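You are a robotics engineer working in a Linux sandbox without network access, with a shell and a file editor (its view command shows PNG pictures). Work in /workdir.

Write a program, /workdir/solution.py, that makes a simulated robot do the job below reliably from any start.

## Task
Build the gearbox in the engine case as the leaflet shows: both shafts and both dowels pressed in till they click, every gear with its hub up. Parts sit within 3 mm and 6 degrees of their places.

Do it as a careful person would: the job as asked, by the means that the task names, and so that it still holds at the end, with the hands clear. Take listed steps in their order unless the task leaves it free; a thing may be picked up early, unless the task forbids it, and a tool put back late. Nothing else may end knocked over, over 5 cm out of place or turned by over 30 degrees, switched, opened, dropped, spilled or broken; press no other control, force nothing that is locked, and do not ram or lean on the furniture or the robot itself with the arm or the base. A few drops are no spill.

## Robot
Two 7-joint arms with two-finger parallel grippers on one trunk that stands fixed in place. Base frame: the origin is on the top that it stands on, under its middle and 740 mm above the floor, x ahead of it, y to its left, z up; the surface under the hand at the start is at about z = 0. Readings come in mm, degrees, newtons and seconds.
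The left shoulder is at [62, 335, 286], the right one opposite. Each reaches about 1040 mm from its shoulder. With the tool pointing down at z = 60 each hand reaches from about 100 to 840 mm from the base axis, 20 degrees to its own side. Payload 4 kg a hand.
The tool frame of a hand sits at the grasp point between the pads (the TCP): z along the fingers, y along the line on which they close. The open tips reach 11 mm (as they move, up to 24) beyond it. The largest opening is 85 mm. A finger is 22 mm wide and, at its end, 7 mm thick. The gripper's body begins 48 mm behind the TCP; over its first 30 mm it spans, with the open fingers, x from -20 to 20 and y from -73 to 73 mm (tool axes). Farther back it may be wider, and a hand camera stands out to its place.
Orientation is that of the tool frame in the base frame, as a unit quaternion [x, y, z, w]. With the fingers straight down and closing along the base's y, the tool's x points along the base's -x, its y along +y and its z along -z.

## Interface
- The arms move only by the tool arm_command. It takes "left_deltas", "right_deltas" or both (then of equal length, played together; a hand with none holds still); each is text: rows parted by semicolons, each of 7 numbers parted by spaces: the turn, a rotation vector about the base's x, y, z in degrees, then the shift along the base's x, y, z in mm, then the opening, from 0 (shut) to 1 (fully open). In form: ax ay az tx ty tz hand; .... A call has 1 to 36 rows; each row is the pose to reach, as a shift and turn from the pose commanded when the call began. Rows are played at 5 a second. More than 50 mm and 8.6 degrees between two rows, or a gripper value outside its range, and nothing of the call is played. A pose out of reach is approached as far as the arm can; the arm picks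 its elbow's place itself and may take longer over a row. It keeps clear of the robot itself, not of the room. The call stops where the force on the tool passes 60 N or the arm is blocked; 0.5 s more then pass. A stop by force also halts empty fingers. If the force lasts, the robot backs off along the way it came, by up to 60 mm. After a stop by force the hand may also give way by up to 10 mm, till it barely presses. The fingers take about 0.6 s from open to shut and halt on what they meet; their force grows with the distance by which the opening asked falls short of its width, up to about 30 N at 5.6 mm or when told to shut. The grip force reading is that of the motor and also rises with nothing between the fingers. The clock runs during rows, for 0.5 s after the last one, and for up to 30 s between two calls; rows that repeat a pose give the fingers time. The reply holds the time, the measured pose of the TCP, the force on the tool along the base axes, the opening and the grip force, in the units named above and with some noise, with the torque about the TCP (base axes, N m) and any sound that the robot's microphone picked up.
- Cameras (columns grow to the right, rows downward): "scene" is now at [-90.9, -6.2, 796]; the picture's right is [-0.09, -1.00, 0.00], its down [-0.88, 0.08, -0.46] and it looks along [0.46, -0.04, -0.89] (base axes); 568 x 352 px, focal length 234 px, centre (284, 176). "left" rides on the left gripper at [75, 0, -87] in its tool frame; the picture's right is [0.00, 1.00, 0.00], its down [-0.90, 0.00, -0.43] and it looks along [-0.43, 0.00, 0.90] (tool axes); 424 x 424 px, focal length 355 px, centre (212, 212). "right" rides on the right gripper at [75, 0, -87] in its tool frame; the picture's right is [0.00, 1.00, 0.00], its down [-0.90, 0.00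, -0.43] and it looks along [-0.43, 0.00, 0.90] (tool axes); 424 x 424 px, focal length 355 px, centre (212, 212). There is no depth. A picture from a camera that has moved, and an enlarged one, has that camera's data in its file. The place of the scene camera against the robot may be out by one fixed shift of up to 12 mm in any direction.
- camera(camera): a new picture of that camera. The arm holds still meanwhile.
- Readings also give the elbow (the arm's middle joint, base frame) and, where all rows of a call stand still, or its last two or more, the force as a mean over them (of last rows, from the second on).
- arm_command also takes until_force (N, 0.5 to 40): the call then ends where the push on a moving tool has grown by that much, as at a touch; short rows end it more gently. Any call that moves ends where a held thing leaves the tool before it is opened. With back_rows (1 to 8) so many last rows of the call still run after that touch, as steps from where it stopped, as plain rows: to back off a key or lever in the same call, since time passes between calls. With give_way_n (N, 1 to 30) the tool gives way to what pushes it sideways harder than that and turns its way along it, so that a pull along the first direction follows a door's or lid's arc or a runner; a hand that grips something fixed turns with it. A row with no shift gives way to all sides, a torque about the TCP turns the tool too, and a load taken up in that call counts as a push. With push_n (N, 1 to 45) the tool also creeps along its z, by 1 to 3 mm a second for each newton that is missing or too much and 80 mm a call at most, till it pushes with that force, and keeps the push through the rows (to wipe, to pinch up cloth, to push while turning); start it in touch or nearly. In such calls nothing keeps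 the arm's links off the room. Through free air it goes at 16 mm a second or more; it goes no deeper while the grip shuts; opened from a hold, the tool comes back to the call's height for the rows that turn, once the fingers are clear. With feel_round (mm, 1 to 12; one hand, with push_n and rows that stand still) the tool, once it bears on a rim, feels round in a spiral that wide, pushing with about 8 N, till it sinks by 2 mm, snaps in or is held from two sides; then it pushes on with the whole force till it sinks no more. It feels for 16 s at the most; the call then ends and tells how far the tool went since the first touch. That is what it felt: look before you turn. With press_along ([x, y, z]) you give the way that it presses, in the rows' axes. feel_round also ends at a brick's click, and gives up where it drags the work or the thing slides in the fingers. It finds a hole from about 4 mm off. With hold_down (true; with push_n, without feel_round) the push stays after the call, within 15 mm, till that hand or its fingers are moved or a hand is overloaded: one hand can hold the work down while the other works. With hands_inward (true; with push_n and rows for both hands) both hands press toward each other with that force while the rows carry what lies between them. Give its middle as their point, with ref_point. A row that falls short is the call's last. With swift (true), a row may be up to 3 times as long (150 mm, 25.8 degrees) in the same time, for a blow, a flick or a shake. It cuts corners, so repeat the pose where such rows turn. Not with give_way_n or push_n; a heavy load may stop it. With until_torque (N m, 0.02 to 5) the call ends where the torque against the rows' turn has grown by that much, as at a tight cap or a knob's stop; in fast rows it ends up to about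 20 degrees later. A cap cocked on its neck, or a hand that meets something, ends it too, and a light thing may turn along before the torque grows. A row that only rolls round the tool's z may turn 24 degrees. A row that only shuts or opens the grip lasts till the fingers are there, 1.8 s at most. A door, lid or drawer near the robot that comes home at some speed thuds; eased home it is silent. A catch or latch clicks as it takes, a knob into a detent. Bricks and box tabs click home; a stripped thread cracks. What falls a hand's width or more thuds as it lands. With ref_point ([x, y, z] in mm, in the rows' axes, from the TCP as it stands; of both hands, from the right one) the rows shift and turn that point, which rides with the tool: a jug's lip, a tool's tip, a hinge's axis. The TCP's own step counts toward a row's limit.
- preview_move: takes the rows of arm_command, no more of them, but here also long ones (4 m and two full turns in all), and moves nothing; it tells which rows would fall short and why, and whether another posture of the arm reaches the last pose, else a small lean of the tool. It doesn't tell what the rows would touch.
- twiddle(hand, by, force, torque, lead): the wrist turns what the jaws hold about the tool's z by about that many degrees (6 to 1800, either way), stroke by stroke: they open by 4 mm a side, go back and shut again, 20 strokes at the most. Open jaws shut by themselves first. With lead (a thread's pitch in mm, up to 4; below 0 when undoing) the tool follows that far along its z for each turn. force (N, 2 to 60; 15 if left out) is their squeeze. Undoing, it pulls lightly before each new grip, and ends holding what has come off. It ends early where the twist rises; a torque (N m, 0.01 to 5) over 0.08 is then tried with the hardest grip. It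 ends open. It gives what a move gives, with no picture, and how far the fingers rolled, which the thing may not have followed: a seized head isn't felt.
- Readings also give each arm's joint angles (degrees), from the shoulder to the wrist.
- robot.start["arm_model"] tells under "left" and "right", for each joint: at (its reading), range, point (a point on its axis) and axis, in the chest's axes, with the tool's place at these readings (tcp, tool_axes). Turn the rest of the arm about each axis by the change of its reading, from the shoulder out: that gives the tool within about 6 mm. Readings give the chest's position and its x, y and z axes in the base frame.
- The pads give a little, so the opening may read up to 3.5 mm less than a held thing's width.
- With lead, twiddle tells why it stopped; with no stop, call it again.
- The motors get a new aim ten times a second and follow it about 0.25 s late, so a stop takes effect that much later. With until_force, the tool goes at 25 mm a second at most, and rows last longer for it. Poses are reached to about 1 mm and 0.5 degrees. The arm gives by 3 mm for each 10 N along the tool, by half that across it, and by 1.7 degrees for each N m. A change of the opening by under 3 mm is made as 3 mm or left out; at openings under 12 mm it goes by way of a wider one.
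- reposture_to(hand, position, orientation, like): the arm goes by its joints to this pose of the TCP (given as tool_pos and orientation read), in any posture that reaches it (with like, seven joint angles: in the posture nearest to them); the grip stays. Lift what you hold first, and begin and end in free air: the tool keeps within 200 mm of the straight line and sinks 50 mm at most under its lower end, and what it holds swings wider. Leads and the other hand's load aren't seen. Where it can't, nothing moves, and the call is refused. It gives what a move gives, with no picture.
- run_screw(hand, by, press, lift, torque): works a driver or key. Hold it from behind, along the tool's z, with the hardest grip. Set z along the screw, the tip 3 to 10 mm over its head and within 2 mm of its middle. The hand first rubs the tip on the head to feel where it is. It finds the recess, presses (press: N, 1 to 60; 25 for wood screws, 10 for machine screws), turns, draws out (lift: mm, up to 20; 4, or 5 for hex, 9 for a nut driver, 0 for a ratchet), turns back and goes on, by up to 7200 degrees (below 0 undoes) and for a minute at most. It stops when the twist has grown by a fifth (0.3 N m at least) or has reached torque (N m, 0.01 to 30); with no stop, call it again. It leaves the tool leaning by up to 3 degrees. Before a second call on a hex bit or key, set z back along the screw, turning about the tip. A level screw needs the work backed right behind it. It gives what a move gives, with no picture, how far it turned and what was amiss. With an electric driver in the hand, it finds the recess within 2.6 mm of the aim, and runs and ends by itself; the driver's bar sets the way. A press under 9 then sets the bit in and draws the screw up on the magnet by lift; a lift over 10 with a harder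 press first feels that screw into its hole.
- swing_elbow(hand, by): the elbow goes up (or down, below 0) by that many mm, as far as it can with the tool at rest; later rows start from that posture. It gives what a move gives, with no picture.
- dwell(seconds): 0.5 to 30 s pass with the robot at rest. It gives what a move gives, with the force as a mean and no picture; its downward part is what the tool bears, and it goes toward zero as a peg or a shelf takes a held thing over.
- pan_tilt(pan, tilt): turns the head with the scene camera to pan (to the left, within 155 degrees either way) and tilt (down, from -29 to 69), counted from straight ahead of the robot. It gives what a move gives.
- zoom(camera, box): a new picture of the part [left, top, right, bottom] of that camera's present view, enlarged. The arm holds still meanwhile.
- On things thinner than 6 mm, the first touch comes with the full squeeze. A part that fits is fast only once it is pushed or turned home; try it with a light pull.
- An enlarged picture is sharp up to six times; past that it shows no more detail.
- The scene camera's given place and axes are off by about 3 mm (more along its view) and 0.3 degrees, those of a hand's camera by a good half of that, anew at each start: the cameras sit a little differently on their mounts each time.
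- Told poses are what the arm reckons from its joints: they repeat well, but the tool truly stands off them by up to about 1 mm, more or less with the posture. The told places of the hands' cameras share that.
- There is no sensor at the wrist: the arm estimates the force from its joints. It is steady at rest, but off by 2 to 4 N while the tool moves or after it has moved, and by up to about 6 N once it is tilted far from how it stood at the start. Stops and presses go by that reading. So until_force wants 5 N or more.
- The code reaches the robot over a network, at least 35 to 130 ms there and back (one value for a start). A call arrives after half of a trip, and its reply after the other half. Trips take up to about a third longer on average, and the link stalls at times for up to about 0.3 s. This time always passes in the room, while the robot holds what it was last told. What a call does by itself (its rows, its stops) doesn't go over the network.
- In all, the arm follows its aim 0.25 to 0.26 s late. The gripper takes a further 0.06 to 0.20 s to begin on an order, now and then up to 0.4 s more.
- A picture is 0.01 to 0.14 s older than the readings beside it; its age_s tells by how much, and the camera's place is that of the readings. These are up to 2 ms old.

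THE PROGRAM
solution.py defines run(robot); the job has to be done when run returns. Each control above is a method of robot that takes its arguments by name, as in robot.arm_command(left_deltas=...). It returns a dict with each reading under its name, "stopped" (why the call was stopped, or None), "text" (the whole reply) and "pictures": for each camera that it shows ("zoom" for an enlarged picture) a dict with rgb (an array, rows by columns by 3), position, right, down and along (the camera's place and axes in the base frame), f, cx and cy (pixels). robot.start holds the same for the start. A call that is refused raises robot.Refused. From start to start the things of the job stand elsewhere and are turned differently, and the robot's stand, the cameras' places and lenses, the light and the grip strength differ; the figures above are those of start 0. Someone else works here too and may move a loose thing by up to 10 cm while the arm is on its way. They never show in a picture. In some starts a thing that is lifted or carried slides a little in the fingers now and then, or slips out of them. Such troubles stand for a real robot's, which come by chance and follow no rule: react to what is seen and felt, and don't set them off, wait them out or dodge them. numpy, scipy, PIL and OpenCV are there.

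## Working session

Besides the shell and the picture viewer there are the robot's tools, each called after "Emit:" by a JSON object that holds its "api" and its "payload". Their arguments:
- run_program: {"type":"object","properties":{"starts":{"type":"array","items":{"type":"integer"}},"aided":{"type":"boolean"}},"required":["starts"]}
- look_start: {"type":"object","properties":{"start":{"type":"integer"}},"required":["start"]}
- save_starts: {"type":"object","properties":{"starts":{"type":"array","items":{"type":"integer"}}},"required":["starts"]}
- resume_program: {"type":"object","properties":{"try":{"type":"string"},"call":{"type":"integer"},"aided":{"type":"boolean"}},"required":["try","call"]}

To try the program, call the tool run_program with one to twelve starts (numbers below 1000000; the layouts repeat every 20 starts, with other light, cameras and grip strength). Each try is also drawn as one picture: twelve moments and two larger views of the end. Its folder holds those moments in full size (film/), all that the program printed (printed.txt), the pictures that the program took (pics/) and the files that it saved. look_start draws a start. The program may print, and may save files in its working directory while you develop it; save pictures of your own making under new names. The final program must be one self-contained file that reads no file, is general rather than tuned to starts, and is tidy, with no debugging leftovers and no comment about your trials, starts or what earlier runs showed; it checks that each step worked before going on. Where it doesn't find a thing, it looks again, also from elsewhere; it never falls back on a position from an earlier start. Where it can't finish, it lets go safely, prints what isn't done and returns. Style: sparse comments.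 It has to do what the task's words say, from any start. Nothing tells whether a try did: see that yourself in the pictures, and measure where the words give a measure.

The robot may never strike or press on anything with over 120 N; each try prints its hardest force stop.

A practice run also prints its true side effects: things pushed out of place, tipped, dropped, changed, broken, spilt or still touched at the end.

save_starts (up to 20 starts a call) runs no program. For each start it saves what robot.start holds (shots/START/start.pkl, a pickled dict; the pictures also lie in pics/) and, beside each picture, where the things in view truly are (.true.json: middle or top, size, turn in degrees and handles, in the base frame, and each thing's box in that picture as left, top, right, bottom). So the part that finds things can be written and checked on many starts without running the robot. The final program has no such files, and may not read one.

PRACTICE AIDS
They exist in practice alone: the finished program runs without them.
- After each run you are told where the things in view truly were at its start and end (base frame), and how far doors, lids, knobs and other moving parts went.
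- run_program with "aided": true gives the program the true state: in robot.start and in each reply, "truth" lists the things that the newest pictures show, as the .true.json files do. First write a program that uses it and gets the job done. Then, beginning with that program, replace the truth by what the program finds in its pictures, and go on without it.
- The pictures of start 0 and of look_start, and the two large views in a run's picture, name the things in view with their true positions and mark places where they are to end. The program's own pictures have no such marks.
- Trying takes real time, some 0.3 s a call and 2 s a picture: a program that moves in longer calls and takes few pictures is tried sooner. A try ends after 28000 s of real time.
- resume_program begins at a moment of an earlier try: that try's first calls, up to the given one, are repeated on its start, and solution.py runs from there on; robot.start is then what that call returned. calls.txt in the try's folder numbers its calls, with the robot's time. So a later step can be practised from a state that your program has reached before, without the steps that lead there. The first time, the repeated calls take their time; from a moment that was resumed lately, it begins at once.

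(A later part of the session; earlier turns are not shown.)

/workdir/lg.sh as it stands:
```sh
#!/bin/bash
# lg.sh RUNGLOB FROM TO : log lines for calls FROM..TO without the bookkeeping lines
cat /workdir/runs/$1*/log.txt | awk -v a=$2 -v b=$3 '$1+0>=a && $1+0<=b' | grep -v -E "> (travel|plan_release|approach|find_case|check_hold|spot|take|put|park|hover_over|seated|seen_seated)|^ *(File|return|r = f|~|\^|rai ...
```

```bash
cd /workdir; echo ---184; ./lg.sh 100_start184 34 75 150 | grep -v -E "gear|dowel|bush" | head -50; echo ---188; ./lg.sh 100_start188 36 80 150 | grep -v -E "gear|dowel|bush" | head -50
```

```text
---184
 34 63.2 . arm r [ 439.7 -229.6 84.2] az75 t0.1 F [-1. -0.5 1.3] w 29.9 
 35 65.0 . arm r [ 440.2 -230. 130.7] az75 t0.1 F [-0.9 -0.6 2.1] w 29.9 
 36 66.4 . arm r [ 440.1 -230.1 130.4] az75 t0.1 F [-1. -0.6 2.2] w 12.1 
 37 68.4 . arm r [ 440.3 -229.7 181.4] az75 t0.1 F [-0.2 0.1 -0.7] w 12.1 
 37 68.4 = fit 0.0 [324.5 -63. 88.1] open 24
 38 70.7 . arm r [325.4 -61.3 148. ] az105 t0.6 F [0.3 0.7 4.6] w 11.6 
 39 71.7 . arm r [325.2 -62.1 148.1] az105 t0.5 F [0.5 0.8 7.9] w 12.1 
 40 71.7 ~ refine 0.78 [324.5 -61.8 27.3] moved [0.1 0.7 0.3] tilt 0.0
 41 71.7 ~ polish 0.51 [ 0.6 0.1 13.1] moved [ 0. 0.1 -0. ] tilt 180.0
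 41 71.7 ~ polish 0.51 [ 0.6 0.2 13.1] moved [ 0. 0. -0.] tilt 180.0
 41 71.7 = True TRUE [328.0, -66.0, 89.0] t8 err [-2.8 4.6 46. ] t0
 41 71.7 = fit 0.0 [324.6 -62.4 88.4] open 24
 41 71.7 > press_in black main shaft
 42 73.3 . arm r {'uf': 8} [324.9 -60.6 147.4] az105 t0.6 F [-0.3 -0.3 -0.8] w 11.6 ['row 2 : FORCE']
 43 74.5 . arm r [325.1 -61. 157.9] az105 t0.7 F [ 0. -0.5 -0.9] w 11.6 
 44 75.5 . arm r [324.7 -63.9 157.4] az105 t0.3 F [ 0.4 0.6 -0.3] w 11.6 
 45 76.7 . arm r [324.8 -63. 145.9] az105 t0.2 F [ 0.6 -0.8 -0.2] w 11.6 
 45 76.7 = stand 0.1 [ 329.2 -241.4 80.1] open 24
 46 78.2 . arm r [324.4 -62.8 160. ] az105 t0.3 F [-0.2 0. -0.4] w 11.6 
 47 80.5 . rep r [ 329.3 -241.3 160.4] az105 t0.2 F [-0.5 0.4 -1.1] w 11.6 
 47 80.5 TROUBLE the black main shaft hangs by its thin end
 47 80.5 BUG Traceback (most recent call last):
 47 80.5 > recover black main shaft
 47 80.5 > survey 
 48 82.9 . rep r [ 280.1 -410.4 226.9] az43 t0.5 F [ 0.1 -1.5 -0.7] w 11.6 
 49 85.3 . rep r [ 149.5 -475.2 279.9] az-20 t0.2 F [-1.2 -0.6 -1.4] w 11.6 
 50 86.3 . arm r [ 149.8 -475.1 279.7] az-20 t0.3 F [-1.2 -0.6 -1.4] w 11.6 
 57 87.4 black main shaft (array([ 150.5, -475.2, 230.1]), 0)
 57 87.4 silver countershaft (array([ 438.8, -290.6, 71.1]), 1)
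 57 87.4 case [324.3 -62.6 14. ] scene [-1.8 -0.6 -4.6] lens [array([ 77.2, 0.4, -90.3]), array([ 72.5, -0.3, -86. ])]
 57 87.4 > advance black main shaft
 57 87.4 = fit 0.0 [324.8 -62.8 124.6] open 24
 58 93.0 . rep r [ 335.4 -362.1 248.8] az73 t0.2 F [-0.3 -0.8 -0.5] w 11.6 
 59 96.0 . rep r [324.4 -62.6 182.1] az165 t0.3 F [-0.2 -0.5 -0.7] w 11.6 
 60 97.0 . arm r [324.7 -62.9 182.3] az165 t0.3 F [-0.2 -0.5 -0.6] w 11.6 
 61 97.0 ~ refine 0.89 [324.9 -62. 27.5] moved [0.6 0.6 0.5] tilt 0.0
 62 97.0 ~ polish 0.43 [ 0.6 0.2 48.8] moved [-0. 0.2 -0.8] tilt 179.9
 62 97.0 ~ polish 0.52 [ 0.6 0.2 43.8] moved [-0. 0. -1.1] tilt 179.9
 62 97.0 = True TRUE [330.0, -64.0, 126.0] t9 err [-5.8 1.7 7.1] t0
 62 97.0 = fit 0.0 [325.4 -62.4 124.7] open 24
 62 97.0 > press_in black main shaft
 63 100.1 . arm r {'uf': 8} [325. -62.4 145. ] az165 t0.3 F [-1.6 -1.3 -0.6] w 11.6 ['row 9 : FORCE']
 64 101.3 . arm r [325.3 -62.6 155.3] az165 t0.3 F [-0.8 -2. -1. ] w 11.6 
 65 102.7 . arm r [324.8 -62.9 182.3] az165 t0.3 F [-0.6 0.9 -2.4] w 11.6 
 65 102.7 = stand 0.0 [ 329.2 -241.6 116.2] open 24
 66 105.2 . rep r [ 329. -241.5 180. ] az120 t0.1 F [-1.4 -0.4 -0.4] w 11.6 
 67 106.1 . arm r [ 328.9 -241.7 161.1] az120 t0.1 F [-1.4 -0.9 -0.4] w 11.6 
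 68 106.1 ~ polish 0.50 [ 0.6 0.1 48.5] moved [-0. -0. -0.7] tilt 179.9
 68 106.1 ~ polish 0.50 [ 0.6 0.1 48.5] moved [-0. 0. -0.1] tilt 179.9
 68 106.1 = True TRUE [332.0, -247.0, 105.0] t9 err [-3.2 5.8 7.3] t0
---188
 36 84.3 . arm r [ 389.7 -130. 133.9] az105 t0.2 F [-1.5 -0.2 0.2] w 30.0 
 37 85.6 . arm r [ 389.7 -129.9 133.9] az105 t0.2 F [-1.5 0.1 0.2] w 12.0 
 38 87.6 . arm r [ 389.8 -130. 183.6] az105 t0.2 F [-1.2 0.4 -2.3] w 12.0 
 38 87.6 = fit 0.0 [274.9 38.5 88.2] open 24
 39 89.9 . arm r [275. 38.6 145.5] az120 t0.3 F [1.2 1. 1.4] w 11.5 
 40 89.9 ~ refine 0.89 [275.2 38.2 27.5] moved [ 0.3 -0.3 0.5] tilt 0.0
 41 89.9 ~ polish 0.55 [ 0. -0.4 11.2] moved [ 0. -0.4 -2. ] tilt 179.9
 41 89.9 ~ polish 0.55 [ 0.1 -0.4 11.1] moved [ 0. -0.1 -0.3] tilt 179.9
 41 89.9 = True TRUE [281.0, 29.0, 84.0] t14 err [-6.3 9.4 50.3] t0
 41 89.9 = fit 0.0 [275.6 38.4 86.8] open 24
 41 89.9 > press_in black main shaft
 42 91.8 . arm r {'uf': 8} [274.8 38.9 137.2] az120 t0.5 F [ 0.2 2. -0.2] w 11.5 ['row 4 : FORCE']
 43 92.9 . arm r [275.1 38.1 147.2] az120 t0.3 F [ 0.4 1.5 -1.5] w 11.5 
 44 93.9 . arm r [275.5 38.4 144.7] az120 t0.2 F [ 0.4 1.9 -1.3] w 11.5 
 44 93.9 = stand 0.0 [220.1 240. 78.2] open 24
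 45 95.3 . arm r [275.3 38.3 160.1] az120 t0.3 F [-1.4 -1. -2. ] w 11.5 
 46 97.8 . rep r [219.7 239.8 149.4] az105 t0.1 F [-0.8 0.9 -0.2] w 11.5 
 46 97.8 TROUBLE the black main shaft hangs by its thin end
 46 97.8 BUG Traceback (most recent call last):
 46 97.8 > recover black main shaft
 46 97.8 > survey 
 47 99.0 . arm r [219.9 239.8 169.7] az105 t0.1 F [-1.3 0.6 -1.5] w 11.5 
 48 102.6 . rep r [ 270. -130.3 200.3] az40 t0.2 F [-2.5 -0.1 -0.9] w 11.5 
 49 105.5 . rep r [ 291.6 -359.4 246.2] az10 t0.3 F [-1.1 1.2 -1.7] w 11.5 
 50 108.4 . rep r [ 150.1 -475.2 280.2] az-20 t0.1 F [-0.1 0.1 -0.6] w 11.5 
 51 109.4 . arm r [ 150.3 -475.2 280.1] az-20 t0.1 F [ 0. 0.1 -0.5] w 11.5 
 58 110.5 black main shaft (array([ 150.6, -474.9, 230.5]), 0)
 58 110.5 silver countershaft (array([ 389.3, -189.9, 71.1]), 1)
 58 110.5 case [274.9 38.5 14. ] scene [ 0.1 6.5 -6.8] lens [array([ 74.1, -0.6, -87.3]), array([ 76.3, 1.3, -90.2])]
 58 110.5 > advance black main shaft
 58 110.5 = fit 0.0 [275.1 38.2 124.6] open 24
 59 116.5 . rep r [ 260.2 -319.9 199.4] az-0 t0.2 F [-3. 0. 0.6] w 11.5 
 60 119.8 . rep r [274.5 38.5 181.3] az45 t0.0 F [-1. 0.1 -1.3] w 11.5 
 61 120.7 . arm r [274.9 38.2 181.7] az45 t0.1 F [-1. 0.1 -1.2] w 11.5 
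 62 120.7 ~ refine 0.85 [275.1 38.1 27. ] moved [ 0.2 -0.3 0. ] tilt 0.0
 63 120.7 ~ polish 0.41 [ 0.1 -0.4 47.9] moved [-0. -0.1 -1.7] tilt 179.9
 63 120.7 ~ polish 0.41 [ 0.1 -0.4 47.7] moved [-0. -0.1 0.3] tilt 179.9
 63 120.7 = True TRUE [268.0, 32.0, 117.0] t11 err [ 6.8 6.6 16.8] t0
 63 120.7 = fit 0.0 [275.4 37.8 122.9] open 24
 63 120.7 > press_in black main shaft
 64 123.4 . arm r {'uf': 8} [275.9 37.9 153.2] az45 t0.0 F [-1.2 0.3 -1.3] w 11.5 ['row 8 : FORCE']
 65 124.5 . arm r [275.2 37.8 163.5] az45 t0.1 F [-1.3 -0.5 -2.4] w 11.5 
 66 125.9 . arm r [275.4 37.7 180.1] az45 t0.0 F [-2.1 -1. -1.5] w 11.5 
 66 125.9 = stand 0.0 [219.9 239.5 114.9] open 24
 67 128.8 . rep r [220.1 239.7 179.3] az30 t0.1 F [-0.9 0.6 -1.7] w 11.5 
 68 129.7 . arm r [220. 239.6 159.5] az30 t0.2 F [-0.9 -0.5 -0.4] w 11.5 
 69 129.7 ~ polish 0.30 [ 0.1 -0.3 46. ] moved [-0. 0.1 -1.8] tilt 179.9
 69 129.7 ~ polish 0.33 [ 0.1 0.2 67.3] moved [0. 0.2 0.2] tilt 179.9
 69 129.7 = False TRUE [211.0, 234.0, 95.0] t13 err [ 8.8 6.2 16.6] t0
 69 129.7 = stand 0.0 [219.9 239.5 114.9] open 24
```

```bash
cd /workdir && ls && cat mk.sh && cat dev/thin.py && cat dev/trace.py && wc -l dev/p*.py
```

```text
__pycache__
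an.sh
dev
layouts.txt
lg.sh
mk.sh
pics
runs
shots
slips.sh
solution.py
start0
#!/bin/bash
# mk.sh [clean | drops 'SETTINGS']: builds solution.py from the parts (with the tracer unless "clean")
cd /workdir; python3 -c "
import glob
open('solution.py','w').write('\n\n\n'.join(open(f).read().strip('\n') for f in sorted(glob.glob('dev/p[1-9]_*.py')))+'\n')"
[ "$1" = clean ] || cat dev/trace.py >> solution.py
[ "$1" = drops ] && { cat dev/drops.py; echo "$2"; } >> solution.py
python3 -m py_compile solution.py


# ======================= main shaft taken by its thin end (development only) =======================
_take, _settle, _T = Job.take, Arm.settle, {}
def _thin(self, part):
    _take(self, part)
    if part.shape is not MAIN_SHAFT or _T: return
    arm = self.arm
    rng = np.random.default_rng(int(abs(self.arms[0].lens.pose.p.sum()) * 1e4))
    slide, late = rng.uniform(37, 54), rng.random() < .5
    hold, width = arm.hold, arm.load_width
    _T['done'] = 1; _S['troubles'].append('thin %.0f %s' % (slide, 'late' if late else 'rack'))
    arm.move(arm.aim.shifted(-40 * Z), 10); arm.grip(30); arm.move(arm.aim.shifted(slide * Z), 10); arm.grip(0)
    arm.load, arm.hold, arm.load_width = part, hold, arm.width if late else width
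    if late:
        arm.move(arm.aim.shifted(50 * Z), 10); _T['width'] = width
    else:
        arm.move(arm.aim.shifted(Z), 10)
def _late(self, q):
    if 'width' in _T and self.load: self.load_width = _T.pop('width')
    return _settle(self, q)
Job.take, Arm.settle = _thin, _late
def _short(self):
    for arm in self.arms: self.persist(arm.wake)
    self.persist(self.survey)
    for part in self.bench.parts[:2]: self.persist(lambda: self.advance(part), part, 20)
Job.build = _short


# ======================= development tracer =======================
import pickle, time, traceback, os
from PIL import Image
np.set_printoptions(suppress=True, precision=1, linewidth=220)
_LOG = open('log.txt', 'w'); _S = dict(n=0, depth=0, t=0, pic=0, truth=[], troubles=[])
def _log(*a): print('%3d %5.1f' % (_S['n'], _S['t']), ' ' * _S['depth'], *a, file=_LOG, flush=True)
class _Robot:
    def __init__(s, r): s.r = r; s.start = r.start; s.Refused = r.Refused
    def __getattr__(s, name):
        f = getattr(s.r, name)
        def call(**k):
            try: r = f(**k)
            except Exception as e: _log('REFUSED', name, str(e)[:300]); raise
            _S['n'] += 1; _S['t'] = r.get('time_s', _S['t'])
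            if r.get('truth') and r.get('pictures'): _S['truth'] = r['truth']
            side = k.get('hand') or ('left' if 'left_deltas' in k else 'right' if 'right_deltas' in k else None)
            extra = [l[:200] for l in r['text'].split('\n') if not l.startswith(('left', 'right', 'chest', 'head pan', 'time_s', 'stops so far', 'picture', 'truth', 'zoom'))]
            extra = [l.replace('the force on the tool changed by as much as was asked', 'FORCE').split('; the commanded')[0] for l in extra]
            if side:
                opts = {a: b for a, b in k.items() if a not in ('left_deltas', 'right_deltas', 'hand', 'position', 'orientation', 'like')}
                R = Rotation.from_quat(r[side + '_orientation']).as_matrix()
                _log('.', name[:3], side[0], opts or '', np.array(r[side + '_tool_pos']), 'az%.0f t%.1f' % (bearing(R[:, 1]) + 90, angle(R[:, 2], -Z)), 'F', np.array(r[side + '_ft_force']), 'w', r[side + '_width'], extra or '')
            return r
        return call
def _overlay(pic, shape, pose, tag):
    im = (255 * (pic.rgb / 255) ** .7).astype(np.uint8); im[pic.mask < .5, 2] = 140
    _, px, _ = pic.trace(shape.contour(pose.local(pic.pose.p)), pose)
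    for u in px:
        if np.abs(u).max() < 1e4: cv2.circle(im, tuple(u.round().astype(int).tolist()), 0 + (im.shape[1] > 600), (255, 0, 0), -1)
    Image.fromarray(im).save('o%03d_%s.jpg' % (_S['n'], tag), quality=88)
def _true(part, seat=False):
    name = 'hollow dowel' if part.shape is DOWEL else part.name
    ts = [t for t in _S['truth'] if t['name'] == name]
    pose = _JOB.bench.case @ part.seat if seat else _JOB.bench.pose_of(part)
    if not ts or not pose: return ''
    m = part.shape.middle(pose); t = min(ts, key=lambda t: np.linalg.norm(m - t['centre']))
    return 'TRUE %s t%s err %s' % (t['centre'], t.get('tilt'), m - t['centre'])
_PICS = []
def _wrapfit(name):
    f = globals()[name]
    def g(picture, shape, *a, **k):
        outer = not _S['pic']; _S['pic'] += 1
        try: fit = f(picture, shape, *a, **k)
        finally: _S['pic'] -= 1
        if outer and _S.get('in') not in ('survey', 'search', 'clues', None) and not (name == 'refine' and _S['in'] == 'check_hold'):
            m = shape.middle(fit.pose); d = m - (shape.middle(a[0]) if isinstance(a[0], Pose) else a[0])
            _log('~', name, '%.2f' % fit.score, m, 'moved', d, 'tilt %.1f' % tilt_of(fit.pose))
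            _overlay(picture, shape, fit.pose, _S['in'])
            _PICS.append(dict(n=_S['n'], where=_S['in'], fn=name, rgb=cv2.imencode('.png', picture.rgb.astype(np.uint8))[1], mask=np.packbits(picture.mask > .5), pose=tuple(picture.pose), f=picture.f, centre=picture.centre,
                              shape=[i for i, s in enumerate(SHAPES) if s is shape][0], start=tuple(a[0]), fit=(fit.score, tuple(fit.pose)), truth=_S['truth'], tool=tuple(_JOB.arm.pose), side=_JOB.arm.side))
        return fit
    globals()[name] = g
SHAPES = [CASE, MAIN_SHAFT, COUNTERSHAFT, *SILVER, *BLACK, BUSH, DOWEL, BOARD, LEAFLET, PADS]
for _n in ('find', 'polish', 'refine'): _wrapfit(_n)
def _dump():
    t = lambda p: p and tuple(p); b = _JOB.bench
    pickle.dump(dict(board=t(b.board), case=t(b.case), leaflet=t(b.leaflet), parts=[(t(p.pose), p.fitted) for p in b.parts], active=_JOB.arms.index(_JOB.arm), truth=_S['truth'],
        arms=[dict(pose=t(a.pose), aim=t(a.aim), joints=a.joints, width=a.width, opening=a.opening, hold=t(a.hold), load=a.load and b.parts.index(a.load)) for a in _JOB.arms]), open('state%03d.pkl' % _S['n'], 'wb'))
def _wrap(name):
    f = getattr(Job, name)
    def g(self, *a, **k):
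        part = a[0] if a and isinstance(a[0], Part) else None
        _log('>', name, part.name if part else ''); _S['depth'] += 1; old = _S.get('in'); _S['in'] = name
        try:
            r = f(self, *a, **k)
            part = part or (self.arm.load if name == 'check_hold' else None)
            if name == 'survey':
                for p in self.bench.loose(): _log('  ', p.name, p.pose and (p.shape.middle(p.pose), round(tilt_of(p.pose))))
                _log('   case', self.bench.case.p, 'scene', self.scene_error, 'lens', [a.lens.pose.p for a in self.arms])
            if name in ('examine', 'check_hold', 'seen_seated'): _log('=', r, _true(part, name == 'seen_seated'), part.pose and 't%.0f' % tilt_of(part.pose))
            if name == 'approach': _log('= grasp %.1f' % r.cost, r.arm.side, r.pose.p, 'w %.0f open %.0f' % (r.width, r.opening))
            if name == 'plan_release': _log('=', r[0], '%.1f' % r[1].cost, r[1].pose.p, 'open %.0f' % r[1].opening)
            return r
        except Trouble as e:
            if not getattr(e, 'seen', 0): e.seen = 1; _log('TROUBLE', e); _dump(); _S['troubles'].append('%d:%s' % (_S['n'], str(e).replace('the ', '')[:45]))
            if 'cannot be found' in str(e) or len(_S['troubles']) > MAX_TROUBLES or len({t.split(':')[1] for t in _S['troubles'][-3:]} | {len(_S['troubles']) > 2}) == 2 and len(_S['troubles']) > 2 and 'slip' not in _S['troubles'][-1]: raise Abort('too many troubles')
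            raise
        except Exception as e:
            if not getattr(e, 'seen', 0): e.seen = 1; _log('BUG', traceback.format_exc()); _dump(); _S['troubles'].append('%d:BUG %s' % (_S['n'], repr(e)[:60]))
            raise
        finally: _S['depth'] -= 1; _S['in'] = old
    setattr(Job, name, g)
MAX_TROUBLES = 7
class Abort(BaseException): pass
for _n, _f in list(vars(Job).items()):
    if callable(_f) and _n not in ('__init__', 'space', 'over', 'depth', 'use', 'build', 'mosaic', 'let_go', 'persist', 'clicked', 'clues', 'glance', 'entered'): _wrap(_n)
_mosaic = Job.mosaic
def _m(self):
    p = _mosaic(self); pickle.dump(dict(rgb=p.rgb.astype(np.uint8), pose=tuple(p.pose), f=p.f, centre=p.centre), open('mosaic%03d.pkl' % _S['n'], 'wb')); return p
Job.mosaic = _m
_init = Job.__init__
def _i(self, robot):
    global _JOB
    _JOB = self; _init(self, robot)
Job.__init__ = _i
_run = run
def run(robot):
    t0 = time.time()
    try: _run(_Robot(robot))
    except (Exception, Abort): _log(traceback.format_exc()); print(traceback.format_exc().strip().split('\n')[-1][:100])
    pickle.dump(_PICS, open('fits.pkl', 'wb'))
    print('fitted %d, %d calls, sim %.0f s, real %.0f s' % (sum(p.fitted for p in _JOB.bench.parts), _S['n'], _S['t'], time.time() - t0), _S['troubles'])
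   82 dev/p1_geom.py
  287 dev/p2_shapes.py
  276 dev/p3_vision.py
  218 dev/p4_arm.py
  252 dev/p5_bench.py
  298 dev/p6_plan.py
  513 dev/p7_job.py
 1926 total
```

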